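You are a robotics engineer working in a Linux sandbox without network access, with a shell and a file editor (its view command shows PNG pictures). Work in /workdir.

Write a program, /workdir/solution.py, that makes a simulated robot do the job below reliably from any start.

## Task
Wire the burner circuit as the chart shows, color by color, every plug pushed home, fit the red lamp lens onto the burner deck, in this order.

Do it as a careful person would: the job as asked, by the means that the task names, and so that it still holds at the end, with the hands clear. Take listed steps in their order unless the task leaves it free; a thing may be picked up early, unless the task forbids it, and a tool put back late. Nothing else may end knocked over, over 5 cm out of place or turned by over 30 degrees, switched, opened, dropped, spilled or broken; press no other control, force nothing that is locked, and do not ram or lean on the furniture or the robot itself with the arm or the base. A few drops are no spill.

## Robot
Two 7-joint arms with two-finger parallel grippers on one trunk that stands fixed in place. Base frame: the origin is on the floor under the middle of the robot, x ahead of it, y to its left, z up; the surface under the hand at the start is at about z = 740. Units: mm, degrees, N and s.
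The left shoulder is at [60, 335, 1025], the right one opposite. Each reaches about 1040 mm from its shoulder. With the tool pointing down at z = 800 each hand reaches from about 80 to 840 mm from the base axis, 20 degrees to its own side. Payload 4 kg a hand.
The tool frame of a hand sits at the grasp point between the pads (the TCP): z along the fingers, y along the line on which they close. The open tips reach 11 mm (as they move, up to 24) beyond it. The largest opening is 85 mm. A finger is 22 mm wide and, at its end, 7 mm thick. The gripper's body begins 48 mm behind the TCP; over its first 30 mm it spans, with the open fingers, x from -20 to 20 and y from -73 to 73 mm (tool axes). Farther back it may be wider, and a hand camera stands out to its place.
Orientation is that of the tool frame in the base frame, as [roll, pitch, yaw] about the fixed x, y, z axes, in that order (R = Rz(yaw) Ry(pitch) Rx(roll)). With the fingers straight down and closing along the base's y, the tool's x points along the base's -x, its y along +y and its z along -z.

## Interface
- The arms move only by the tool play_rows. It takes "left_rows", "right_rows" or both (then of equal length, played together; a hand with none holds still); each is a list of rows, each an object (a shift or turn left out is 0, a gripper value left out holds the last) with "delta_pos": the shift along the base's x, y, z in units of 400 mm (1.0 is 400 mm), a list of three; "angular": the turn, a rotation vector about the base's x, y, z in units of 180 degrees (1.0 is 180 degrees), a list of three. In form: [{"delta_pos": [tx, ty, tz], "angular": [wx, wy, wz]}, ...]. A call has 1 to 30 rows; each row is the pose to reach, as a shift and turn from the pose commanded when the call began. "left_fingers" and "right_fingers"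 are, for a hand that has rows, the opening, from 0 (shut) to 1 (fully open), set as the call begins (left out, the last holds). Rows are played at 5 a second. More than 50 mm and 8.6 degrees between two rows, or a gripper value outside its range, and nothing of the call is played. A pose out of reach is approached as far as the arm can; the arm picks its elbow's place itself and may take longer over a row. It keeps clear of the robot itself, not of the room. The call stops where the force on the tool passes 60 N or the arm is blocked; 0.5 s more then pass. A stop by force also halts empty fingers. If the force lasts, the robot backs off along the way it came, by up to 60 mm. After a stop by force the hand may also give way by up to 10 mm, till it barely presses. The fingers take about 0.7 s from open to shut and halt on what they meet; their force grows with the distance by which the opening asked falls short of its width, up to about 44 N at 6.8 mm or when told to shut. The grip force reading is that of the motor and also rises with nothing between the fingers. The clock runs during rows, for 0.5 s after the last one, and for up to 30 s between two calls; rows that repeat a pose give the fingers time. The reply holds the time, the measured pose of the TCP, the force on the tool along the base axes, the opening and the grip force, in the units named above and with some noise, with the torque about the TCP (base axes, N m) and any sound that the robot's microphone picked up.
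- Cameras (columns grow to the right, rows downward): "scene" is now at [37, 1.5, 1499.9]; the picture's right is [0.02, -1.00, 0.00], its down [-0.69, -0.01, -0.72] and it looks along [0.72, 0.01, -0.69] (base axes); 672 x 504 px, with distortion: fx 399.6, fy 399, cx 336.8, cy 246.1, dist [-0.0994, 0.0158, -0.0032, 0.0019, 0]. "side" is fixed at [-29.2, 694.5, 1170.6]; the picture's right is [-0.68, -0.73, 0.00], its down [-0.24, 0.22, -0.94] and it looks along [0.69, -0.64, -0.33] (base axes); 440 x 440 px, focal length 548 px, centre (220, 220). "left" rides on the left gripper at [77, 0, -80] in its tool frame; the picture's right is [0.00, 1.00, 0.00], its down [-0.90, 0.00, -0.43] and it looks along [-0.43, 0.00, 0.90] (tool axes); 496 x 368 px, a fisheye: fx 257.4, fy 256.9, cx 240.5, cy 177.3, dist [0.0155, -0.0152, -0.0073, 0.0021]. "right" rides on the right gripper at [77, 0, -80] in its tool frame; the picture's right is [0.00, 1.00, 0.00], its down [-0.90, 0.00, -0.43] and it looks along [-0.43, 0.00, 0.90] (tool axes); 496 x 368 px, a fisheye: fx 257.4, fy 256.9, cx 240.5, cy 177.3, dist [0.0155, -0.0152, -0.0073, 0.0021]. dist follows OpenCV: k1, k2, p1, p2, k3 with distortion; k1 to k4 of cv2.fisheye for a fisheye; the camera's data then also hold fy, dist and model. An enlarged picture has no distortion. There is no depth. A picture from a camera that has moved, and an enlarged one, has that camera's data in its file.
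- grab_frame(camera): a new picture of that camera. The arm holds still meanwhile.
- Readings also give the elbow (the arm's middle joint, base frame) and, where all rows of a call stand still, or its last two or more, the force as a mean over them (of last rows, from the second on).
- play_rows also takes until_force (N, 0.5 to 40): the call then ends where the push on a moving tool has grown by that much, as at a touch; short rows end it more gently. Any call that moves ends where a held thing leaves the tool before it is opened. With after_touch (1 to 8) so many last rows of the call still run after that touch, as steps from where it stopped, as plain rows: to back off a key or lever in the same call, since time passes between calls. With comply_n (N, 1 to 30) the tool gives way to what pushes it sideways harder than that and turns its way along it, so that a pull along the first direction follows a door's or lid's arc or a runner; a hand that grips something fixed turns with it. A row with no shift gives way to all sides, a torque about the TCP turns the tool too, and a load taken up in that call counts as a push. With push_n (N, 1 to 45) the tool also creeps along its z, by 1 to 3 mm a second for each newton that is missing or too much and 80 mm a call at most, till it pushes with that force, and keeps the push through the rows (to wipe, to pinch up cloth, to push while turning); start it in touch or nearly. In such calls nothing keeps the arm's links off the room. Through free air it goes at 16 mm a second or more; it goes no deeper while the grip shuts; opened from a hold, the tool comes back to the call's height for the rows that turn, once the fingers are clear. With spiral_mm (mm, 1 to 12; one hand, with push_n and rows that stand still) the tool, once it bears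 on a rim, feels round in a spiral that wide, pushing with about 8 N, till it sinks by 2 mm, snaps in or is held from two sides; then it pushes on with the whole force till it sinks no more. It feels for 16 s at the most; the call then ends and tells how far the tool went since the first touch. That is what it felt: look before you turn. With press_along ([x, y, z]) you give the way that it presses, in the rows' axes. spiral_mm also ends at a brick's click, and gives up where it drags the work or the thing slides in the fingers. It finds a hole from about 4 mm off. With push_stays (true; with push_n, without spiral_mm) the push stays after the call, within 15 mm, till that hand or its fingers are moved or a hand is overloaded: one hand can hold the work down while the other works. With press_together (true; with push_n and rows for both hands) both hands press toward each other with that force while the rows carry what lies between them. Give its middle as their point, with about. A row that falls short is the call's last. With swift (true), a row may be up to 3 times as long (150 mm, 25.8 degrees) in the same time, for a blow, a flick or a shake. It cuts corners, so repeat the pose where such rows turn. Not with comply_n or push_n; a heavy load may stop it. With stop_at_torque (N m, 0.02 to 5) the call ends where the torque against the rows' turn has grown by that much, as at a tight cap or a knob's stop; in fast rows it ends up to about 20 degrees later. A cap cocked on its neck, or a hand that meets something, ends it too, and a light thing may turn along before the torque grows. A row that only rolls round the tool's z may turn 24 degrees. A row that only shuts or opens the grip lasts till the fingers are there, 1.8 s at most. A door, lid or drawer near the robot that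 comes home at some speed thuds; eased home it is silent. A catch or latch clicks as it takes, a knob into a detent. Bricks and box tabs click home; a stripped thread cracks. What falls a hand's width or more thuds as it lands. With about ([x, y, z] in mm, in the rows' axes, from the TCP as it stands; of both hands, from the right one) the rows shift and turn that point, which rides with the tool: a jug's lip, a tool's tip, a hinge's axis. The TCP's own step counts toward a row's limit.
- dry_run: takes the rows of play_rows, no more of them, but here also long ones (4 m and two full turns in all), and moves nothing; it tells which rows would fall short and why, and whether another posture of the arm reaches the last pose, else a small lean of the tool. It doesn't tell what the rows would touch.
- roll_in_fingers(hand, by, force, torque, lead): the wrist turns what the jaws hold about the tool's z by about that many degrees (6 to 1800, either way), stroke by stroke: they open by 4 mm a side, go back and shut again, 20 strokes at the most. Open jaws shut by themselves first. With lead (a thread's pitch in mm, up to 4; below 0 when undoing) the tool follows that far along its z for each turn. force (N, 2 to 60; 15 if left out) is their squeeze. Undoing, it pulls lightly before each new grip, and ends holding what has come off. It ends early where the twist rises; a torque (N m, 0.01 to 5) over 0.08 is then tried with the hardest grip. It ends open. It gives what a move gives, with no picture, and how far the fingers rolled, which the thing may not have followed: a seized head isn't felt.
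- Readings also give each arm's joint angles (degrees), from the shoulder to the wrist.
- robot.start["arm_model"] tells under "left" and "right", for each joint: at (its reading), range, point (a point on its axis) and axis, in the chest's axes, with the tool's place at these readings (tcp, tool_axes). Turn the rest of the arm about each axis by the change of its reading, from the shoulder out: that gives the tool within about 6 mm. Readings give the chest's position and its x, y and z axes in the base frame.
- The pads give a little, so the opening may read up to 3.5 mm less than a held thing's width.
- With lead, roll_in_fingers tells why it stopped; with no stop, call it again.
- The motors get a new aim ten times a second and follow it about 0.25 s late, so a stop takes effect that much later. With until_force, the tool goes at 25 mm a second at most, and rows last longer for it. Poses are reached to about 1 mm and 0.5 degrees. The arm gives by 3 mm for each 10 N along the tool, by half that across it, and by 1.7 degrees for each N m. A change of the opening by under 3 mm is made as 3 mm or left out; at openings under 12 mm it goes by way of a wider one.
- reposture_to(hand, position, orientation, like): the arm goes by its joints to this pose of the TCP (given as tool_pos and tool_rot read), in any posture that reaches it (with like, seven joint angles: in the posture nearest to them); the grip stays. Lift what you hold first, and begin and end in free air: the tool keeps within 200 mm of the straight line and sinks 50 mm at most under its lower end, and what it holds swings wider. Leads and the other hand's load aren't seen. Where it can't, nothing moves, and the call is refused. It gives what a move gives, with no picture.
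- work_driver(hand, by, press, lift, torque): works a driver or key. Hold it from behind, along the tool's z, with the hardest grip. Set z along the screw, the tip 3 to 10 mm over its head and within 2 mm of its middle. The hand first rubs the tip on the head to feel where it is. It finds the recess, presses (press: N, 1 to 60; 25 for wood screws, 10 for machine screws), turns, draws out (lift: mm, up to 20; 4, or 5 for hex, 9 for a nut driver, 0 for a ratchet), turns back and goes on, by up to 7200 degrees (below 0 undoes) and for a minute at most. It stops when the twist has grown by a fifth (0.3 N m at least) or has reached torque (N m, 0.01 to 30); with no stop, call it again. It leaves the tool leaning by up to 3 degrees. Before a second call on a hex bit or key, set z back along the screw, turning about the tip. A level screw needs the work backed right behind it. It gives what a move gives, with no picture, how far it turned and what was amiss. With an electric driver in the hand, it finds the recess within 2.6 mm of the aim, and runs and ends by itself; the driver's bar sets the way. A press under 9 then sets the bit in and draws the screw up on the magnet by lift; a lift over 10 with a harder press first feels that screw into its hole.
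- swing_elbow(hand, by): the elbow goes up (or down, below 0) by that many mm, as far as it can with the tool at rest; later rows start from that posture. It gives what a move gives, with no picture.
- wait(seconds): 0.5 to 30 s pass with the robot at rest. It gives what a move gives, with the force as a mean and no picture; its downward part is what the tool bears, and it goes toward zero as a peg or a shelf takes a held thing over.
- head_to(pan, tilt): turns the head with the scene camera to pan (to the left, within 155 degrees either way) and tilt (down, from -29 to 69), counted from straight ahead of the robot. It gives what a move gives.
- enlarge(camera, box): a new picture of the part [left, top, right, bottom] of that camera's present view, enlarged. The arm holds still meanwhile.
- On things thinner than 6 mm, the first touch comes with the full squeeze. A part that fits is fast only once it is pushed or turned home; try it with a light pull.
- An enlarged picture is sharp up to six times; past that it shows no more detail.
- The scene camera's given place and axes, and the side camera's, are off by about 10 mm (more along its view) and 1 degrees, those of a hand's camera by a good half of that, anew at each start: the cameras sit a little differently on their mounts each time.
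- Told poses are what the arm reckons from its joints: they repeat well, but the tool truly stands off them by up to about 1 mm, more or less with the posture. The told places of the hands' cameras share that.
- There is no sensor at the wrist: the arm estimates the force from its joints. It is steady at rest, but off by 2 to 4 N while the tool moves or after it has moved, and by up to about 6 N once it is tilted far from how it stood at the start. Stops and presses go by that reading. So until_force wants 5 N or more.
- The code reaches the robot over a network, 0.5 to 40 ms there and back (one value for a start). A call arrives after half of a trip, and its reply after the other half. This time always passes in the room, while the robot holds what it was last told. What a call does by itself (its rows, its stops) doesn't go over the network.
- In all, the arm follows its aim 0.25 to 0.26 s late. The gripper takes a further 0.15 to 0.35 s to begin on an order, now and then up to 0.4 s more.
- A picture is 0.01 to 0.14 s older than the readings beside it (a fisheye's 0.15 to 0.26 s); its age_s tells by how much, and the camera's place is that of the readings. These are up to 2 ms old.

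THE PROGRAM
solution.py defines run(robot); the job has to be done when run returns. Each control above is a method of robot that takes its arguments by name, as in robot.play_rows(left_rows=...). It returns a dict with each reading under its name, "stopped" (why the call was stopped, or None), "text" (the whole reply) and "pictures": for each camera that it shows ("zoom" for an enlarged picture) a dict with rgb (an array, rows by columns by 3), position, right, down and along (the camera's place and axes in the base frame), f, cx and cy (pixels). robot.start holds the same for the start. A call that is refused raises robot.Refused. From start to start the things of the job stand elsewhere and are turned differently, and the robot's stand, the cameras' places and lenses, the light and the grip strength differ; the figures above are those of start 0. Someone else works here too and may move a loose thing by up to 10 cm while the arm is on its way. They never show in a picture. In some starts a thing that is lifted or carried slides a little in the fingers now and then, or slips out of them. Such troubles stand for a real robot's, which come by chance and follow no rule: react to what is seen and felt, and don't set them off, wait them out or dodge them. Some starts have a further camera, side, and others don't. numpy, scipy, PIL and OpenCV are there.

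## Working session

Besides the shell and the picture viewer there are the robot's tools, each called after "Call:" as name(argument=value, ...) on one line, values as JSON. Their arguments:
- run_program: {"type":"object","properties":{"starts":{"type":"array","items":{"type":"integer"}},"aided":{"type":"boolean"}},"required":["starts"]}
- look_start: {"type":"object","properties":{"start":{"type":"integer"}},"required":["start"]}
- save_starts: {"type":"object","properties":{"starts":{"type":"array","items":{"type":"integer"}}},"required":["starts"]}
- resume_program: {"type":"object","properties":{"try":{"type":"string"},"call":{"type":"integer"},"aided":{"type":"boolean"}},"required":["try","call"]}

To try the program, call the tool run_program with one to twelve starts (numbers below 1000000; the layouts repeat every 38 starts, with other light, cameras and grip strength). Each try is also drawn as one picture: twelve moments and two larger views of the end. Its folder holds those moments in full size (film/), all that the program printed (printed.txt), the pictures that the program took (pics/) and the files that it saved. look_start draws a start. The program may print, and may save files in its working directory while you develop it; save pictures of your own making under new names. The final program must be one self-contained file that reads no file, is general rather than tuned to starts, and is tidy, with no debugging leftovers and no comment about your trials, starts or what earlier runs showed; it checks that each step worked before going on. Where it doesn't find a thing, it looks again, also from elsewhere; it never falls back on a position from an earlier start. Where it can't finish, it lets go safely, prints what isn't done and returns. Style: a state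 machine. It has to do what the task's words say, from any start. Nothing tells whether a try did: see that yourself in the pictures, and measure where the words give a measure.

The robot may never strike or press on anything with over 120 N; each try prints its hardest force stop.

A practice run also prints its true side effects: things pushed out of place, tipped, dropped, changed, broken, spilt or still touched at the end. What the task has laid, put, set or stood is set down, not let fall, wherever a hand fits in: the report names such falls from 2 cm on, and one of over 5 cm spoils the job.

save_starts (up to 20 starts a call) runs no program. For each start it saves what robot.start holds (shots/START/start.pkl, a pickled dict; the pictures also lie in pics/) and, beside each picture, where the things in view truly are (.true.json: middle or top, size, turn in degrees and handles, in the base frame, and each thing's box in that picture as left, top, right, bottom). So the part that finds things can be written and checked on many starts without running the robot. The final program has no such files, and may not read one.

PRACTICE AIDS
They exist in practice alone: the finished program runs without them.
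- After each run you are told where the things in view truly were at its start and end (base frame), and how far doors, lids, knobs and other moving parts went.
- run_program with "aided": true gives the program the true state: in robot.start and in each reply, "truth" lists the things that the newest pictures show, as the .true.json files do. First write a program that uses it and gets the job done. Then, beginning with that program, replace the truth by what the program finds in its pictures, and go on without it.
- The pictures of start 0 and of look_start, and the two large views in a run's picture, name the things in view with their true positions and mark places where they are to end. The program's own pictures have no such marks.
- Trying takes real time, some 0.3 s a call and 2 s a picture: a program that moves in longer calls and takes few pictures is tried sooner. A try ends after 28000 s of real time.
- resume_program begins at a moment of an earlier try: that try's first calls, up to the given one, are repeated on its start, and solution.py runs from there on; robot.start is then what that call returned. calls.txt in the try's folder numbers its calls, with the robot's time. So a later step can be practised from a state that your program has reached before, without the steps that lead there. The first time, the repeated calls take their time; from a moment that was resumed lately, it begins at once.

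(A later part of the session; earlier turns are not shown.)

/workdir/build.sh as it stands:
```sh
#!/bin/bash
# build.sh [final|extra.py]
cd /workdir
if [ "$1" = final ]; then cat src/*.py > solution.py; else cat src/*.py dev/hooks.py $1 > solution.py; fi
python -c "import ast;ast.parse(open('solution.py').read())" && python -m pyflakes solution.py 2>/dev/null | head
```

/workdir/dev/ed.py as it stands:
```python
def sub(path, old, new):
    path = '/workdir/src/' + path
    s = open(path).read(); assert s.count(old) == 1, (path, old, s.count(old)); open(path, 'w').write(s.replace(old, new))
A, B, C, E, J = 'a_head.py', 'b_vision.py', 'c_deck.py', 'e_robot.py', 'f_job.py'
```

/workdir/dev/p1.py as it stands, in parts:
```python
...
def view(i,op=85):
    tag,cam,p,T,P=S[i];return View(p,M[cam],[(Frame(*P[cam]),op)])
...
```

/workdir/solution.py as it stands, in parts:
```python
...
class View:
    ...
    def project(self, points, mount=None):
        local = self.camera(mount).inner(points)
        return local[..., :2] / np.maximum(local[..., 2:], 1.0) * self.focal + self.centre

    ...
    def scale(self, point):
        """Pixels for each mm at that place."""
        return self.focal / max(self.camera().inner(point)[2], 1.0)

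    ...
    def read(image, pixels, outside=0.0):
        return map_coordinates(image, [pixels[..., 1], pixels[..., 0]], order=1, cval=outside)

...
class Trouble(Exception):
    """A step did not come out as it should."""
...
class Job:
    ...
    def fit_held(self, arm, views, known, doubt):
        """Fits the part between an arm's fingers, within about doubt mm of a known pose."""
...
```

```bash
cd /workdir && sed -n 1,470p src/f_job.py
```

```text
# ---------------------------------------------------------------- holds

LEAN = 35
LENS_LEAN = 24
TURN_OVER = 68
HANG_HEIGHT = 1080
HANG_DROP = 220
# Ways to hold a hanging wire, tried in turn: by how much the wrist is twisted inward and raised.
HANG_WAYS = ((0, 0), (0, 18), (25, 18), (-45, 8))
# Toward which side of the deck the wrist leans over a socket, so that the hand clears the plugs already in.
LEAN_TOWARD = {"supply L1": 145, "supply L2": 145, "switch P": 190, "switch H1": 180, "switch H2": 175}

# The corners of the gripper's body and of its camera, in the tool's frame.
HAND_CORNERS = np.concatenate([grid((-25, 25), (-52, 52), (-48,)), grid((-45, 105), (-30, 30), (-70, -110))])

# Heights over its seat at which a part first meets it and at which it rests on the catch. Then where the
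# fingers' lowest edge goes for a push on the part's back: how high, and how far beside its axis.
Fit = namedtuple("Fit", "entry catch back aside")
PLUG_FIT = Fit(PIN_LENGTH, 3.7, 26.0, 5.0)
LENS_FIT = Fit(LAMP_HEIGHT, 1.7, 21.5, 0.0)


def holding(plug, azimuth):
    """The tool pose that holds a plug just behind its shoulder, with the pin ahead of the fingers.

    Where the pin points toward the hand, the wrist leans further, to keep off the wire.
    """
    tilt = align(-UP, plug.axis)
    axes = tilt @ attitude(azimuth, np.clip(LEAN + 86 - angle_between(plug.axis, heading(azimuth)), LEAN, 43))
    corner = plug.at(-5) + tilt @ heading(azimuth) * 5
    return Frame(corner - axes @ vec(FINGER_HALF, 0, FINGER_TIP), axes)


USUAL_HOLD = Part(np.zeros(3), -UP).into(holding(Part(np.zeros(3), -UP), 180))


def drawn_off(pose):
    """The pose to which open fingers go from a hold, so that they come off the wire."""
    return Frame(pose.origin + (unit(pose.axes[:, 0] * [1, 1, 0]) - pose.axes[:, 2]) * 50, pose.axes)


def catching_azimuth(arm, plug):
    """The azimuth, nearest to the arm's own, from which it takes a hanging plug without folding up."""
    azimuths = arm.azimuth - arm.side * np.arange(0, 31, 5)
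    return next((azimuth for azimuth in azimuths if arm.stretch(holding(plug, azimuth)) > 280), azimuths[-1])


def lens_attitude(azimuth, lean=LENS_LEAN):
    """Tool axes with the wrist leaning toward azimuth and the camera high on the other side."""
    return attitude(azimuth + 180, -lean)


def holding_lens(lens, azimuth):
    """The tool pose that holds the standing lens by its wall, with the rim ahead of the fingers."""
    axes = lens_attitude(azimuth)
    corner = lens.face + UP * 4 + heading(azimuth) * 7
    return Frame(corner - axes @ vec(-FINGER_HALF, 0, FINGER_TIP), axes)


def presenting(held, place, axes):
    """The tool pose, near these axes, that puts a held part's face at a place and turns it straight down."""
    axes = align(axes @ held.axis, -UP) @ axes
    return Frame(place - axes @ held.face, axes)


def fingertips(pose, half_width):
    """Points round the fingers' ends."""
    return pose.outer(grid((-FINGER_HALF, FINGER_HALF), np.linspace(-half_width, half_width, 4), (FINGER_TIP,)))


def picking(arm, plug):
    """The tool pose in which the fingers stand on either side of a lying plug, just over the table."""
    middle = plug.at(-12)
    pose = arm.eased(Frame(middle + UP * (FINGER_TIP - 4.2), attitude(azimuth_of(plug.axis))), middle, 722)
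    return Frame(pose.origin + UP * (middle[2] - 4.4 - fingertips(pose, 15)[:, 2].min()), pose.axes)


def well_held(held):
    """Whether a plug lies in the fingers so that it can be pushed home."""
    body = held.face - held.axis * np.arange(0.5, BODY_LENGTH)[:, None]
    pinched = np.sum((abs(body[:, 0]) < FINGER_HALF) & (body[:, 2] < FINGER_TIP))
    proud = (held.face - vec(FINGER_HALF, 0, FINGER_TIP)) @ held.axis
    return pinched >= 9 and proud > 1.2 and 20 < np.degrees(np.arctan2(held.axis[0], held.axis[2])) < 47


def lens_well_held(held):
    """Whether the lens lies in the fingers so that it can be pushed home."""
    proud = (held.face - vec(-FINGER_HALF, 0, FINGER_TIP)) @ held.axis
    return held.score > 0.25 and -1 < proud < 8 and 12 < np.degrees(np.arctan2(-held.axis[0], held.axis[2])) < 38


def clutter(view, points):
    """The share of the points that lie on something other than the bare table."""
    return float(np.max([view.sample(view.paint(colour), points, 1.0) for colour in ("black", *HUES)], 0).mean())


# ---------------------------------------------------------------- the job

# Looks of a hand at the sockets: by how much it is swung inward, how far it leans, how far off it is.
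SOCKET_LOOKS = ((0, 20, 260), (-10, 36, 200), (10, 30, 190), (45, 30, 220), (45, 8, 220))
# Places on the table, in the deck's frame, to look at from afar and from near by.
FAR_LOOKS = ((0, 310), (0, -310), (-170, 0))
NEAR_LOOKS = ((0, 300), (0, -300), (-180, 270), (-180, -270), (-180, 0), (160, 300), (160, -300), (0, 0))
PATIENCE = 14


class Job:
    """The state machine: each state is a method that gives the next state."""

    def __init__(self, robot):
        self.body = Body(robot)
        self.deck = None
        self.chart = None
        self.seated = set()
        self.lens_fitted = False
        self.leads = []
        self.tried = []
        self.target = None
        self.holder = None
        self.failed = None
        self.failures = Counter()

    # -- progress and places

    @property
    def wires(self):
        """The wires that are still to be done, in their order."""
        return [wire for wire in CHART if not self.seated.issuperset(wire[1:])]

    @property
    def half_plugged(self):
        return bool(self.wires) and not self.seated.isdisjoint(self.wires[0][1:])

    @property
    def busy(self):
        return [arm for arm in self.body.arms if arm.held is not None]

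    @property
    def colour(self):
        return self.wires[0][0] if self.wires else "red"

    @property
    def thing(self):
        return f"{self.colour} plug" if self.wires else "lens"

    @property
    def outline(self):
        return plug_outline if self.wires else lens_outline

    def socket_name(self, arm):
        return self.wires[0][1 if arm.side > 0 else 2]

    def socket(self, arm):
        return self.deck.outer(SOCKETS[self.socket_name(arm)])

    def lean_over(self, arm, held):
        """Toward which azimuth the wrist leans over the arm's socket; further inward if the arm would fold up."""
        usual = LEAN_TOWARD.get(self.socket_name(arm), arm.azimuth) + azimuth_of(self.deck.axes[:, 0])
        for azimuth in usual + arm.side * np.arange(0, 56, 5):
            pose = presenting(held, self.socket(arm), attitude(azimuth, LEAN))
            if min(arm.stretch(pose), arm.stretch(drawn_off(pose))) > 262:
                break
        return azimuth

    def room(self, points):
        """How far the points are outside the deck's outline."""
        return np.max(abs(self.deck.inner(points)[..., :2]) - DECK_HALF, axis=-1)

    def on_table(self, view, points):
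        """Which points are over the free table and not hidden from a view by the chart."""
        local, eye = self.chart.inner(points), self.chart.inner(view.camera().origin)
        crossing = local + (eye - local) * local[..., :1] / np.maximum(local[..., :1] - eye[0], 1)
        hidden = (local[..., 0] > -5) & (abs(crossing[..., 1]) < CHART_HALF_WIDTH + 8)
        local = self.deck.inner(points)[..., :2]
        return np.all((local > WORK_AREA[0]) & (local < WORK_AREA[1]), -1) & ~hidden

    def cramped(self, pose, half_width):
        """By how many mm the fingers in a pose at the table lack room at the deck, and the hand at the chart."""
        hand = self.chart.inner(np.concatenate([fingertips(pose, half_width), pose.outer(HAND_CORNERS)]))
        rooms = vec(self.room(fingertips(pose, half_width)).min() - 3,
                    np.maximum(-hand[:, 0], abs(hand[:, 1]) - CHART_HALF_WIDTH).min() - 10)
        return float(np.clip(-rooms, 0, 30).sum())

    def bench(self, arm, height):
        """The place in front of the deck, on an arm's side, where the hands pass the wire between them."""
        x, y, _ = self.deck.origin
        return vec(max(x - 170, 370), np.clip(y + 140 * arm.side, -180, 180), height)

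    def hanging_pose(self, arm):
        """The pose in which the wire arches away from the hand's camera and hangs over the bench."""
        twist, raised = HANG_WAYS[self.failures["catch_plug"] % len(HANG_WAYS)]
        azimuth = arm.azimuth + arm.side * twist
        axes = attitude(azimuth, (12 if arm.upright else 30) - raised)
        return Frame(self.bench(arm, HANG_HEIGHT) + heading(azimuth) * 55 - axes[:, 2] * 22, axes)

    # -- small moves

    def rise(self, arm, height):
        if arm.aim.origin[2] < height - 10:
            high = vec(*arm.aim.origin[:2], height)
            self.body.play({arm: arm.eased(Frame(high, arm.aim.axes), high, 722)}, step=25)

    def hover(self, arm, pose, opening):
        """Brings a hand from high over the table down to a pose."""
        if not arm.has_way(pose):
            high = vec(*pose.origin[:2], max(arm.aim.origin[2], 900))
            self.body.travel(arm, arm.eased(Frame(high, pose.axes), high), pose)
        self.body.play({arm: Frame(pose.origin + UP * 40, pose.axes)}, step=25, opening=opening)
        self.body.place_elbow(arm, pose, 20)
        self.body.move({arm: pose}, step=5, rest=2, until_force=10)

    def park(self, arm):
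        pose = Frame(vec(380, 440 * arm.side, 1020), attitude(180 + 10 * arm.side, 25))
        if not arm.near(pose):
            self.rise(arm, 960)
            self.body.travel(arm, pose)

    def stand_aside(self, arm):
        """Takes an empty hand up and out of the other's way, with its camera on the deck."""
        x, y, z = self.deck.outer((-130, 50 + 230 * arm.side, 230))
        pose = Frame(vec(max(x, 420), y, z), attitude(arm.azimuth, LEAN))
        self.rise(arm, z - 10)
        if angle_between(arm.aim.axes[:, 0], pose.axes[:, 0]) > 100:
            self.body.travel(arm, pose)
        else:
            self.body.play({arm: pose})

    def let_go(self, arm, opening):
        self.body.grip(arm, opening)
        arm.held = None
        self.body.play({arm: drawn_off(arm.aim)}, step=15)

    def set_down(self, arm, place, trail=0.0):
        """Lowers what a hand holds onto a place, coming from trail mm to its side, and leaves it there."""
        body, axes = self.body, arm.aim.axes
        low = vec(*place[:2], self.deck.origin[2] + 10)
        self.rise(arm, 900)
        body.play({arm: Frame(vec(low[0], low[1] + trail, arm.aim.origin[2]), axes)}, step=25)
        body.play({arm: Frame(low + UP * 70, axes)}, step=20)
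        body.play({arm: Frame(low, axes)}, step=3, until_force=6)
        self.let_go(arm, 40)

    def clear_place(self):
        """The barest patch of table in front of the deck."""
        middle = self.deck.outer((-175, 0, 0))
        self.body.turn_head(middle)
        view = self.body.look("scene", middle, 260)
        patch = grid(np.arange(-48, 49, 3), np.arange(-90, 91, 3), (0,))
        places = self.deck.outer(grid((-170,), np.arange(-160, 161, 20), (0,)))
        return min(places, key=lambda place: clutter(view, place + patch) + length(place - middle) / 1e5)

    def check_holds(self):
        """Raises Trouble if a part has left a hand."""
        if any(arm.opening < 5 for arm in self.busy):
            raise Trouble(f"the {self.thing} slipped out")

    def promise(self, part):
        """How well a part was seen, less something for each time that the hand went there in vain."""
        return part.score - 0.3 * sum(length(part.face - place) < 15 for place in self.tried)

    def scan(self, find, height):
        """The places that most likely hold what find(view, middle, reach) looks for, then all the others."""
        body = self.body
        for arm in body.arms:
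            self.park(arm)
        found = []
        for place in FAR_LOOKS:
            middle = self.deck.outer((*place, height))
            body.turn_head(middle)
            found += find(body.look("scene", middle, 240), middle, 330)
        likely = [vec(*part.at(-12)[:2], middle[2]) for part in sorted(found, key=self.promise, reverse=True)[:4]]
        return likely + [self.deck.outer((*place, height)) for place in NEAR_LOOKS]

    def next_lead(self):
        """The next place to look at and the arm for it. Both are parked, so that no way leads through the wires."""
        if not self.leads:
            self.tried = []
            raise Trouble(f"the {self.thing} is not to be seen")
        place = self.leads.pop(0)
        for arm in self.body.arms:
            self.park(arm)
        return place, self.body.left if place[1] > self.deck.origin[1] else self.body.right

    def overlooking(self, arm, place, axes, distance):
        """A pose for a look at a place on the table that keeps the hand off the chart and the plugs."""
        x, y, z = self.deck.inner(place)
        target = self.deck.outer((min(x, 50), y, z + 70 * (self.room(place) < 0)))
        return arm.eased(self.body.aiming(arm, target, axes, distance), target, 680)

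    # -- the deck

    def survey(self):
        """Finds the deck with the head's camera."""
        body = self.body
        for arm in body.arms:
            self.park(arm)
        for sideways in (0, 150, -150):
            middle = vec(580, sideways, TABLE_Z)
            body.turn_head(middle)
            self.deck = find_deck(body.look("scene", middle, 380))
            if self.deck is not None:
                return self.calibrate
        raise Trouble("the burner deck is not to be seen")

    def calibrate(self):
        """Looks at the sockets from many sides to learn where the deck and the cameras really are."""
        body = self.body
        middle = self.deck.outer((5, 60, 40))
        views = [body.look("scene", middle, 130)]
        change = (0, 12, 24)[self.failures["calibrate"] % 3]
        for arm in body.arms:
            for index, (swing, lean, distance) in enumerate(SOCKET_LOOKS):
                axes = attitude(arm.azimuth + (swing + change) * arm.side, lean)
                pose = arm.eased(body.aiming(arm, middle, axes, distance + change), middle)
                if index == 0:
                    body.travel(arm, pose)
                body.play({arm: pose}, rest=2, opening=0)
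                views.append(body.look(arm.name, middle, 115))
            self.park(arm)
        self.deck = match_views(views, self.deck, body.mounts)
        if self.deck is None:
            raise Trouble("the views of the sockets do not agree")
        return self.locate_chart

    def locate_chart(self):
        """Finds the chart, so that the hands keep off it and its drawings are not taken for parts."""
        middle = self.deck.outer((150, 0, 50))
        self.body.turn_head(middle)
        self.chart = find_chart(self.body.look("scene", middle, 420), self.deck)
        if self.chart is None:
            raise Trouble("the chart is not to be seen")
        return self.find_wire

    # -- a wire from the table into the hands

    def loose_plugs(self, view, near, reach):
        return lying_plugs(view, self.colour, near, reach,
                           lambda places: self.on_table(view, places) & (self.room(places) > 0))

    def find_wire(self):
        """Looks the table over for the plugs of the next wire."""
        self.leads = self.scan(self.loose_plugs, BODY_RADIUS)
        return self.inspect_wire

    def inspect_wire(self):
        """Takes a near look at the most promising place and picks the plug that is best to take."""
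        body = self.body
        place, arm = self.next_lead()
        body.travel(arm, self.overlooking(arm, place, attitude(180 + 90 * arm.side), 250))
        body.grip(arm, 22)
        view = body.look(arm.name, place, 130)
        plugs = self.loose_plugs(view, place, 150)[:4]
        for plug in plugs:
            plug.score = fit_lying(view, self.colour, plug).score
        least = max([0.6] + [plug.score - 0.2 for plug in plugs])
        plugs = [plug for plug in plugs if plug.score > least and self.promise(plug) > 0.2]
        if not plugs:
            return self.inspect_wire

        def cost(plug):
            across = np.cross(UP, plug.axis)
            prints = grid(np.arange(-24, 1, 2), (-19, -16, -13, -10, 10, 13, 16, 19))
            points = plug.face + prints[:, :1] * plug.axis + prints[:, 1:] * across - UP * 3
            stretch = arm.stretch(Frame(plug.at(-12) + UP * 20, attitude(0)))
            return (4 * clutter(view, points) + self.cramped(picking(arm, plug), 24) / 12
                    + max(stretch - 690, 0) / 120 + stretch / 2000 - 2 * self.promise(plug))

        self.holder, self.target = arm, min(plugs, key=cost)
        return self.grasp_wire

    def grasp_wire(self):
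        """Shuts the fingers on the lying plug, after a last look from just above it."""
        body, arm, plug = self.body, self.holder, self.target
        self.tried.append(plug.face)
        pose = picking(arm, plug)
        self.hover(arm, Frame(pose.origin - pose.axes[:, 2] * 30, pose.axes), 22)
        view = body.look(arm.name, plug.at(-10), 45)
        plugs = [other for other in self.loose_plugs(view, plug.at(-12), 12) if other.score > 0.6]
        if not plugs:
            raise Trouble(f"the {self.thing} is not where it was seen")
        plug = fit_lying(view, self.colour, plugs[0])
        self.straddle(arm, picking(arm, plug), plug.axis * [1, 1, 0])
        body.grip(arm, 0)
        if not 9 < arm.opening < 11.8:
            body.grip(arm, 22)
            raise Trouble(f"the {self.thing} was missed")
        arm.held, arm.upright = plug.into(arm.tool), False
        return self.lift_wire

    def straddle(self, arm, pose, ahead):
        """Brings the open fingers down to a pose round a lying plug.

        If they land on something, they come down ahead of the plug instead and shove their way back along it.
        """
        body = self.body
        for distance in (0, 20, 38):
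            landing = pose.origin + ahead * distance
            if distance and self.room(fingertips(Frame(landing, pose.axes), 18)).min() < 0:
                break
            body.move({arm: Frame(landing + UP * 13, pose.axes)}, step=10)
            body.play({arm: Frame(landing, pose.axes)}, step=3, until_force=8)
            short = arm.tool.origin[2] - landing[2]
            if short < 3.5:
                if distance:
                    body.play({arm: Frame(pose.origin + UP * (short + 0.7), pose.axes)}, step=3, until_force=10)
                return
            body.play({arm: Frame(landing + UP * 13, pose.axes)}, step=5)
        raise Trouble(f"there is no room for the fingers round the {self.thing}")

    def lift_wire(self):
        """Lifts the wire till it is off the table and brings it over the bench."""
        body, arm = self.body, self.holder
        start = arm.aim.origin
        body.play({arm: arm.eased(arm.shifted(UP * 50), start + UP * 50, 715)}, step=15)
        high = vec(min(start[0], 720), start[1], HANG_HEIGHT)
        unwinding = turn("z", arm.side * (np.clip(arm.joints[6], -110, 110) - arm.joints[6]))
        body.play({arm: arm.eased(Frame(high, arm.tool.axes @ unwinding), high, 700)}, step=18)
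        self.check_holds()
        front = vec(self.bench(arm, 0)[0], high[1], HANG_HEIGHT + 20)
        body.play({arm: Frame(front, arm.tool.axes)}, step=30)
        self.check_holds()
        body.travel(arm, self.hanging_pose(arm))
        return self.catch_plug

    def sight_hanging(self, arm, near, reach):
        """The plug that hangs from the holder, seen by both hands at once, or None."""
        views = [self.body.look(hand.name, near, reach + 25) for hand in (arm, self.holder)]
        guess = hanging_plug(views, self.colour, near, reach)
        if guess is None or guess.score < 0.55:
            return None

        def fit_from(along):
            start = Part(guess.at(along), guess.axis)
            return fit_part(views, self.colour, plug_outline, start, lambda fit: (fit.face - start.face) / 4,
                            (2.0, 1.4, 0.9, 0.5, 0.3))

        plug = fit_from(0)
        if plug.score < 0.6:
            plug = max([plug, *map(fit_from, (-9, -5, 5))], key=lambda fit: fit.score)
        return plug if plug.score > 0.3 and angle_between(plug.axis, -UP) < 58 else None

    def await_hanging(self, arm, near, reach):
        """The hanging plug, once two looks in a row show it at the same place."""
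        last = None
        for attempt in range(10):
            self.check_holds()
            plug = self.sight_hanging(arm, near, reach) if last is None else self.sight_hanging(arm, last.at(-12), 30)
            if plug is not None and last is not None and length(plug.at(-12) - last.at(-12)) < 1.5 + 0.2 * attempt:
                return plug
            if plug is None and last is None and attempt >= 2:
                break
            last = plug
            self.body.wait(0.5 + 0.25 * (attempt % 3))
        raise Trouble(f"the hanging {self.thing} is not to be seen at rest")

    def catch_plug(self):
        """The free hand takes the plug that hangs from the holder."""
        body = self.body
        arm = body.other(self.holder)
        near = self.bench(self.holder, HANG_HEIGHT - HANG_DROP)
        self.check_holds()
        axes = attitude(catching_azimuth(arm, Part(near, -UP)), LEAN)
        body.move({arm: body.aiming(arm, near, axes, 240)}, rest=3, opening=FULL_OPENING)
        plug = self.await_hanging(arm, near, 95)
        azimuth = catching_azimuth(arm, plug)
        back = unit(heading(azimuth) + 0.4 * UP)
        for _ in range(3):
            pose, last = holding(plug, azimuth), plug
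```

```bash
cd /workdir && sed -n 470,910p src/f_job.py
```

```text
            pose, last = holding(plug, azimuth), plug
            body.move({arm: Frame(pose.origin + back * 24, pose.axes)}, step=25, rest=2, opening=45)
            plug = self.await_hanging(arm, plug.at(-12), 30)
            if length(plug.at(-12) - last.at(-12)) < 5:
                break
        body.move({arm: holding(plug, azimuth)}, step=10, rest=1, opening=32)
        self.close_on(arm, plug)
        return self.measure_plugs if self.holder.upright else self.change_over

    def close_on(self, arm, plug):
        """Shuts the fingers on a plug that points down."""
        self.body.grip(arm, 0)
        if not 8.5 < arm.opening < 12.5:
            self.let_go(arm, 28)
            raise Trouble(f"the {self.thing} was missed")
        held = plug.into(arm.tool)
        arm.held, arm.upright = Part(held.face * [1, 0, 1], unit(held.axis * [1, 0, 1])), True

    def level_hands(self, middle):
        """Brings both hands, with the wire slack between them, to either side of a place."""
        body = self.body
        high, low = sorted(body.arms, key=lambda arm: -arm.tool.origin[2])
        if high.tool.origin[2] > low.tool.origin[2] + 120:
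            aside = vec(0, high.side, 0)
            body.move({high: high.shifted(aside * 40 - UP * 100), low: low.shifted(UP * 90 - aside * 60)}, step=25)
        body.move({arm: Frame(middle + vec(0, 70 * arm.side, 0), attitude(arm.azimuth, 30)) for arm in body.arms},
                  step=25)

    def change_over(self):
        """The hand that has its plug well rises; the other, the holder so far, sinks and lets its plug hang."""
        body, old = self.body, self.holder
        new = body.other(old)
        self.level_hands(self.bench(new, HANG_HEIGHT - 80))
        self.check_holds()
        body.move({old: Frame(self.bench(new, HANG_HEIGHT - 160) + vec(0, 60 * old.side, 0), old.aim.axes),
                   new: self.hanging_pose(new)}, step=25, rest=1)
        self.check_holds()
        self.let_go(old, 45)
        self.holder = new
        return self.catch_plug

    def hang_wire(self):
        """Brings a wire that one hand holds back to where it hangs free."""
        body, arm = self.body, self.holder
        free = body.other(arm)
        body.play({free: free.shifted(heading(free.azimuth) * 70 + UP * 40)}, step=25)
        self.park(free)
        self.rise(arm, self.hanging_pose(arm).origin[2])
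        self.check_holds()
        body.travel(arm, self.hanging_pose(arm))
        return self.lay_wire if self.failures["catch_plug"] >= len(HANG_WAYS) else self.catch_plug

    def lay_wire(self):
        """Lays the wire down, to take it anew."""
        self.set_down(self.holder, self.clear_place(), trail=130 * self.holder.side)
        self.failures["catch_plug"] = 0
        return self.find_wire

    # -- parts between the fingers

    def fit_held(self, arm, views, known, doubt):
        """Fits the part between an arm's fingers, within about doubt mm of a known pose."""
        tool = arm.tool

        def constraints(fit):
            local = fit.into(tool)
            return np.concatenate([(local.face - known.face) / vec(doubt, 0.6, doubt),
                                   (local.axis - known.axis) / vec(doubt / 30, 0.02, doubt / 30)])

        reaches = np.geomspace(max(0.6 * doubt, 0.6), 0.3, 5)
        part = fit_part(views, self.colour, self.outline, known.out_of(tool), constraints, reaches, (0.1, 0.8))
        return part.into(tool)

    def measure_held(self, arm):
        """Finds how a part lies between the fingers, with the cameras of both hands."""
        body = self.body
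        part = arm.held.out_of(arm.tool)
        views = [body.look(arm.name, part.at(-9), 38), body.look(body.other(arm).name, part.face, 34)]
        arm.held = self.fit_held(arm, views, search_held(views, self.colour, self.outline, arm.held, arm.tool), 2.0)

    def check_unmoved(self, arm, view, marks):
        """Raises Trouble if the hand's own view shows these points of its part off their places."""
        same = self.fit_held(arm, [view], arm.held, 0.2)
        if same.score < 0.65:
            now = search_held([view], self.colour, self.outline, arm.held, arm.tool)
            before, after = (arm.tool.outer([part.at(along) for along in marks]) for part in (arm.held, now))
            if abs(view.project(after) - view.project(before)).max() > 1.3 * view.scale(before[0]):
                raise Trouble(f"the {self.thing} has moved in the fingers")
        arm.held = same

    def measure_plugs(self):
        """Brings the hands side by side, so that each plug is seen by both hands' cameras."""
        body, busy = self.body, self.busy
        middle = self.bench(body.right, 900)
        middle[0] = max(middle[0], 415)
        if len(busy) == 1:
            middle = (self.socket(body.left) + self.socket(body.right)) / 2 + vec(-45, -30, 120)
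        elif abs(body.left.tool.origin[2] - body.right.tool.origin[2]) > 120:
            self.level_hands(middle + UP * 80)
        middle = middle + UP * 10 * (self.failures["insert_plug"] % 3)
        goals = {arm: presenting(arm.held if arm in busy and well_held(arm.held) else USUAL_HOLD,
                                 middle + vec(0, 48 * arm.side, 0), attitude(arm.azimuth, LEAN)) for arm in body.arms}
        body.move({arm: Frame(vec(*arm.aim.origin[:2], goals[arm].origin[2]), arm.aim.axes) for arm in body.arms},
                  step=25)
        body.move(goals, step=25, rest=3)
        self.check_holds()
        for arm in busy:
            self.measure_held(arm)
        for arm in busy:
            if not well_held(arm.held):
                arm.upright = False
                raise Trouble(f"the {self.thing} lies badly in the fingers")
        return self.insert_plug

    # -- into the sockets

    def come_over(self, arm, pose):
        """Brings a hand down to a pose at its socket, while the other waits beside it or stands aside."""
        body, other = self.body, self.body.other(arm)
        if other.held is None:
            self.stand_aside(other)
        for shift in (vec(-30, 0, 90), vec(0, 0, 0)):
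            goals = {arm: Frame(pose.origin + shift, pose.axes)}
            if other.held is not None:
                beside = self.socket(arm) + vec(-30, 150 * other.side, 90 + shift[2] / 4)
                goals[other] = presenting(USUAL_HOLD, beside, attitude(other.azimuth, LEAN))
            body.move(goals, step=25, rest=2)
            self.check_holds()

    def push_home(self, arm, seat, fit):
        """Feels the held part onto its seat and pushes till it snaps."""
        body = self.body

        def entered():
            return (arm.held.out_of(arm.tool).face - seat)[2] < fit.entry - 3.5

        body.snapped = False
        body.press(arm, 7)
        if not entered():
            body.press(arm, 9, spiral_mm=3)
        body.push(arm, (18, 28) if entered() else ())
        if entered() and not body.snapped:
            self.push_from_behind(arm, seat, fit)
        if not body.snapped:
            body.play({arm: arm.shifted(UP * 30)}, step=6)
            raise Trouble(f"the {self.thing} did not go home")

    def push_from_behind(self, arm, seat, fit):
        """Pushes a part that stands in its seat on its back, where the fingers cannot slide along it.

        If it does not snap home, the fingers take it again as before.
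        """
        body, loose = self.body, arm.opening + 7
        hold = presenting(arm.held, seat + UP * fit.catch, arm.aim.axes)
        edge = min(fingertips(hold, 0), key=lambda point: point[2])
        back = seat + UP * fit.back - unit(hold.axes[:, 2] * [1, 1, 0]) * fit.aside

        def take(pose):
            body.grip(arm, loose)
            body.play({arm: pose}, step=4, rest=1)
            body.settle(arm, pose)
            body.grip(arm, 0)

        take(Frame(hold.origin + back - edge, hold.axes))
        body.press(arm, 7)
        body.push(arm, (20, 32, 45, 45))
        if not body.snapped:
            take(hold)

    def insert_plug(self):
        """Pushes one of the held plugs into its socket and lets it go."""
        body, arm = self.body, self.busy[0]
        socket, axes = self.socket(arm), attitude(self.lean_over(arm, arm.held), LEAN)
        self.come_over(arm, presenting(arm.held, socket + UP * 28, axes))
        view = body.look(arm.name, socket + UP * 22, 55)
        self.check_unmoved(arm, view, (0, -BODY_LENGTH))
        shift = socket_shift(view, self.deck, socket)
        socket = socket + (0 if shift is None else shift)
        pose = presenting(arm.held, socket + UP * (PIN_LENGTH + 2), axes)
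        body.move({arm: pose}, step=6, rest=1)
        body.settle(arm, pose)
        self.push_home(arm, socket, PLUG_FIT)
        self.seated.add(self.socket_name(arm))
        self.let_go(arm, 20)
        self.stand_aside(arm)
        return self.insert_plug if self.busy else self.check_work

    def unplug(self):
        """Pulls the wire's one seated plug out again, so that the other can be taken anew."""
        body = self.body
        arm = next(arm for arm in body.arms if self.socket_name(arm) in self.seated)
        other = body.other(arm)
        plug, azimuth = Part(self.socket(arm), -UP), self.lean_over(arm, USUAL_HOLD)
        pose = holding(plug, azimuth)
        self.stand_aside(arm)
        body.grip(arm, 22)
        self.come_over(arm, Frame(pose.origin + heading(azimuth) * 28 + UP * 14, pose.axes))
        body.play({arm: pose}, step=4, until_force=12)
        self.close_on(arm, plug)
        body.play({arm: arm.shifted(UP * 40)}, step=3)
        self.seated.discard(self.socket_name(arm))
        body.play({arm: arm.shifted(UP * 70)}, step=15)
        self.check_holds()
        self.holder = arm if other.held is None else other
        return self.hang_wire if other.held is None else self.change_over

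    def check_work(self):
        """Looks from three sides whether all that has been fitted is still in its place."""
        body = self.body
        middle = self.deck.outer((10, 60, 50))
        for arm in body.arms:
            self.stand_aside(arm)
        body.turn_head(middle)
        views = [body.look(name, middle, 115) for name in ("scene", "left", "right")]

        def shows(colour, foot, height):
            points = self.deck.outer(foot + grid((0,), (0,), np.arange(3, height, 2)))
            return max(view.sample(view.paint(colour), points).mean() for view in views) > 0.35

        empty = Counter(name for view in views for name in find_sockets(view, self.deck, 2.0, 0.8))
        out = {name for colour, *names in CHART for name in names
               if name in self.seated and (empty[name] >= 2 or not shows(colour, SOCKETS[name], 28))}
        if out:
            self.seated -= out
            raise Trouble(f"no plug is in {' and '.join(sorted(out))} any more")
        if self.lens_fitted and not shows("red", LAMP, 16):
            self.lens_fitted = False
            raise Trouble("the lens is not on the lamp any more")
        self.failures.clear()
        self.tried = []
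        return self.find_wire if self.wires else self.finish if self.lens_fitted else self.find_lens

    # -- the lens

    def lens_spots(self, view, near, reach):
        """The spots in a view that may be the lens, leaving out the red plugs."""
        plugs = view.project(self.deck.outer([SOCKETS[name] for name in CHART[1][1:]]) + UP * 16)
        return [spot for spot in lens_spots(view, near, reach) if self.on_table(view, spot.face)
                and np.linalg.norm(plugs - view.project(spot.at(LENS_MIDDLE)), axis=1).min() > 22 * view.scale(near)]

    def find_lens(self):
        """Looks the table over for the lens."""
        self.leads = self.scan(self.lens_spots, -LENS_MIDDLE)
        return self.inspect_lens

    def inspect_lens(self):
        """Looks at the most promising place from two sides."""
        body = self.body
        place, arm = self.next_lead()
        azimuth = arm.azimuth + arm.side * (0, 30, -25)[self.failures["inspect_lens"] % 3]
        views, places = [], []
        for lean, distance in ((LENS_LEAN, 270), (-15, 260)):
            pose = self.overlooking(arm, place, lens_attitude(azimuth, lean), distance)
            if not views:
                body.travel(arm, pose)
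            body.move({arm: pose}, rest=2, opening=30)
            spots = self.lens_spots(body.look(arm.name, place, 130), place, 60 if views else 150)
            if not spots:
                return self.inspect_lens
            place = spots[0].at(LENS_MIDDLE)
            places.append(place)
            views.append(body.look(arm.name, place, 40))
        lens = resting_lens(views, places, self.deck.origin[2])
        if lens is None:
            return self.inspect_lens
        self.holder, self.target = arm, lens
        self.tried.append(lens.face)
        return self.lift_lens if angle_between(lens.axis, -UP) < 20 else self.turn_lens

    def take_lens(self, arm, grasp):
        """Shuts the fingers on the lens, after a last look, in the pose that grasp(lens) gives."""
        body, seen = self.body, self.target
        pose = grasp(seen)
        self.hover(arm, Frame(pose.origin + UP * 35, pose.axes), 28)
        view = body.look(arm.name, seen.at(LENS_MIDDLE), 30)
        doubt = vec(0.01, 0.01, 0.01) if abs(seen.axis[2]) > 0.5 else vec(0.2, 0.2, 0.02)
        lens = fit_part([view], "red", lens_outline, seen,
                        lambda fit: np.append((fit.axis - seen.axis) / doubt, (fit.face - seen.face)[2] / 0.3))
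        if lens.score < 0.5:
            raise Trouble("the lens is not where it was seen")
        body.play({arm: grasp(lens)}, step=4, until_force=8)
        body.grip(arm, 0)
        if not 12 < arm.opening < 18:
            body.grip(arm, 28)
            raise Trouble("the lens was missed")
        held = lens.into(arm.tool)
        arm.held = Part(held.face * [1, 0, 1], unit(held.axis * [1, 0, 1]))

    def free_azimuth(self, grasp):
        """The azimuth at which grasp(lens, azimuth) leaves the hand room and the arm at ease."""
        def cost(azimuth):
            pose = grasp(self.target, azimuth)
            stretch = self.holder.stretch(pose)
            strain = max(370 - stretch, stretch - 700, 0)
            return self.cramped(pose, 24) + strain / 30 + abs(azimuth - 180 + 20 * self.holder.side) / 100

        return min(range(90, 271, 10), key=cost)

    def turn_lens(self):
        """Takes a lens that has fallen over and sets it down turned by a quarter toward standing."""
        body, arm = self.body, self.holder
        lying = abs(self.target.axis[2]) < 0.5

        def grasp(lens, azimuth):
            azimuth = azimuth_of(-lens.axis) if lying else azimuth
            middle = lens.at(LENS_MIDDLE)
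            return Frame(middle + heading(azimuth) * 5 + UP * (FINGER_TIP - 6.5), attitude(azimuth))

        azimuth = self.free_azimuth(grasp)
        self.take_lens(arm, lambda lens: grasp(lens, azimuth))
        self.rise(arm, 900)
        self.check_holds()
        place = self.clear_place()
        body.travel(arm, Frame(vec(*place[:2], 900), lens_attitude(180 - 75 * arm.side, TURN_OVER)))
        self.check_holds()
        self.set_down(arm, place)
        self.rise(arm, 900)
        if self.failures["turn_lens"] >= 3:
            raise Trouble("the lens does not stand")
        self.failures["turn_lens"] += 1
        return self.find_lens

    def lift_lens(self):
        """Takes the standing lens by its wall."""
        azimuth = self.free_azimuth(holding_lens)
        self.take_lens(self.holder, lambda lens: holding_lens(lens, azimuth))
        return self.fit_lens

    def fit_lens(self):
        """Measures the lens in the fingers, brings it over the lamp and presses it on."""
        body, arm = self.body, self.holder
        other = body.other(arm)
        lamp, axes = self.deck.outer(LAMP), lens_attitude(180 - 12 * arm.side)
        above = lamp + vec(-20, 0, 160)
        self.rise(arm, above[2] + 25)
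        self.check_holds()
        self.rise(other, above[2] + 25)
        body.move({arm: presenting(arm.held, above, axes),
                   other: presenting(USUAL_HOLD, above + vec(0, 100 * other.side, 0), attitude(other.azimuth, LEAN))},
                  step=25, rest=3)
        self.check_holds()
        self.measure_held(arm)
        self.stand_aside(other)
        if not lens_well_held(arm.held):
            self.park(other)
            self.set_down(arm, self.clear_place())
            raise Trouble("the lens lies badly in the fingers")

        def over(shift):
            return presenting(arm.held, lamp + UP * (LAMP_HEIGHT + 1.6) + shift, axes)

        # The lens comes down beside the lamp and circles close over it, so that no wire stays under its rim.
        body.move({arm: over(vec(-16, 0, 30))}, step=15, rest=1)
        body.settle(arm, over(vec(-16, 0, 30)))
        self.check_holds()
        body.play({arm: over(vec(-16, 0, 0))}, step=4, until_force=8)
        for azimuth in (0, 90, 180, 270, 0):
            body.play({arm: over(heading(azimuth) * 4.5)}, step=4)
        body.move({arm: over(0)}, step=4, rest=1)
        body.settle(arm, over(0))
        self.check_holds()
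        self.check_unmoved(arm, body.look(arm.name, lamp + UP * 20, 30), (LENS_MIDDLE,))
        self.push_home(arm, lamp, LENS_FIT)
        self.lens_fitted = True
        body.grip(arm, 23)
        arm.held = None
        body.play({arm: arm.shifted(UP * 25)}, step=6)
        body.play({arm: arm.shifted(-arm.aim.axes[:, 2] * 130)}, step=12)
        return self.check_work

    # -- trouble and the end

    def recover(self):
        """Sees what the hands still hold and takes the work up from there; a hold that fails again and again ends."""
        if self.chart is None:
            return self.survey
        slipped = [arm for arm in self.busy if arm.opening < 5]
        for arm in slipped:
            arm.held = None
        busy = self.busy
        for arm in slipped:
            if arm.opening > 1.5 and not busy and not self.half_plugged:
                self.set_down(arm, self.clear_place(), trail=130 * arm.side)
            self.let_go(arm, 30)
        if not self.wires:
            return self.check_work if self.lens_fitted else self.fit_lens if busy else self.find_lens
        if busy and self.failures[self.failed] % 3 == 0:
            if self.failed == "insert_plug":
                busy[0].upright = False
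            elif len(busy) == 2:
                self.let_go(busy.pop(busy[0].upright), 45)
        flat = [arm for arm in busy if not arm.upright]
        if self.half_plugged:
            return self.measure_plugs if busy and not flat else self.unplug
        if not busy:
            return self.find_wire
        self.holder = (flat or busy)[0]
        return self.hang_wire if len(busy) == 1 else self.change_over if flat else self.measure_plugs

    def give_up(self):
        """Lays down what the hands hold."""
        busy = self.busy
        if len(busy) == 2:
            self.level_hands(self.bench(self.body.right, 900))
            self.let_go(busy.pop(), 45)
        for arm in busy:
            self.park(self.body.other(arm))
            self.set_down(arm, self.deck.outer((-75, -30, 0)) if self.half_plugged else self.clear_place())
        return self.finish

    def finish(self):
        """Opens the hands and takes them clear of the work."""
        for arm in self.body.arms:
            self.body.grip(arm, 30)
            self.park(arm)

    def run(self):
        state, best, setbacks = self.survey, 0, 0
        while state is not None:
            try:
                state = state()
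            except (Trouble, ValueError, IndexError, cv2.error) as trouble:
                print(trouble)
                self.failed = state.__name__
                self.failures[self.failed] += 1
                setbacks = setbacks + 1 if len(self.seated) <= best else 1
                best = max(best, len(self.seated))
                if setbacks <= PATIENCE:
                    state = self.recover
                else:
                    state = {1: self.give_up, 2: self.finish}.get(setbacks - PATIENCE)
        for colour, first, second in self.wires:
            print(f"not done: the {colour} wire from {first} to {second}")
        if not self.lens_fitted:
            print("not done: the red lens on the lamp")


def run(robot):
    Job(robot).run()
```

```bash
cd /workdir && cp -r src src_v6 && python - <<'EOF'
exec(open('/workdir/dev/ed.py').read())
sub(J, '''            if abs(view.project(after) - view.project(before)).max() > 1.3 * view.scale(before[0]):
                raise Trouble(f"the {self.thing} has moved in the fingers")
''', '''            moved = abs(view.project(after) - view.project(before)).max() > 1.3 * view.scale(before[0])
            if moved and (same.score < 0.2 or self.fit_held(arm, [view], now, 0.2).score > same.score):
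                raise Trouble(f"the {self.thing} has moved in the fingers")
''')
EOF
./build.sh final && awk 'length>120' solution.py | wc -l && wc -l solution.py && tail -5 solution.py && grep -n "open(\|pickle\|truth\|imwrite\|import os" solution.py; cat dev/ends.py
```

```text
0
1869 solution.py
            print("not done: the red lens on the lamp")


def run(robot):
    Job(robot).run()
# ends.py RUN : the last three enlarged pictures of each start of a run
import sys, glob, cv2, numpy as np, os
rows = []
for d in sorted(glob.glob(f'/workdir/runs/{sys.argv[1]}_start*')):
    fs = sorted(glob.glob(d + '/pics/*zoom*.png'))[-3:]
    ims = [cv2.resize(cv2.imread(f), (320, 320), interpolation=cv2.INTER_AREA) for f in fs[::2]]
    cv2.putText(ims[0], os.path.basename(d), (4, 18), 0, 0.55, (0, 255, 0), 2)
    rows.append(np.hstack(ims))
while len(rows) % 2: rows.append(rows[0] * 0)
cv2.imwrite('/workdir/view/a.png', np.vstack([np.hstack(rows[i:i + 2]) for i in range(0, len(rows), 2)]))
```

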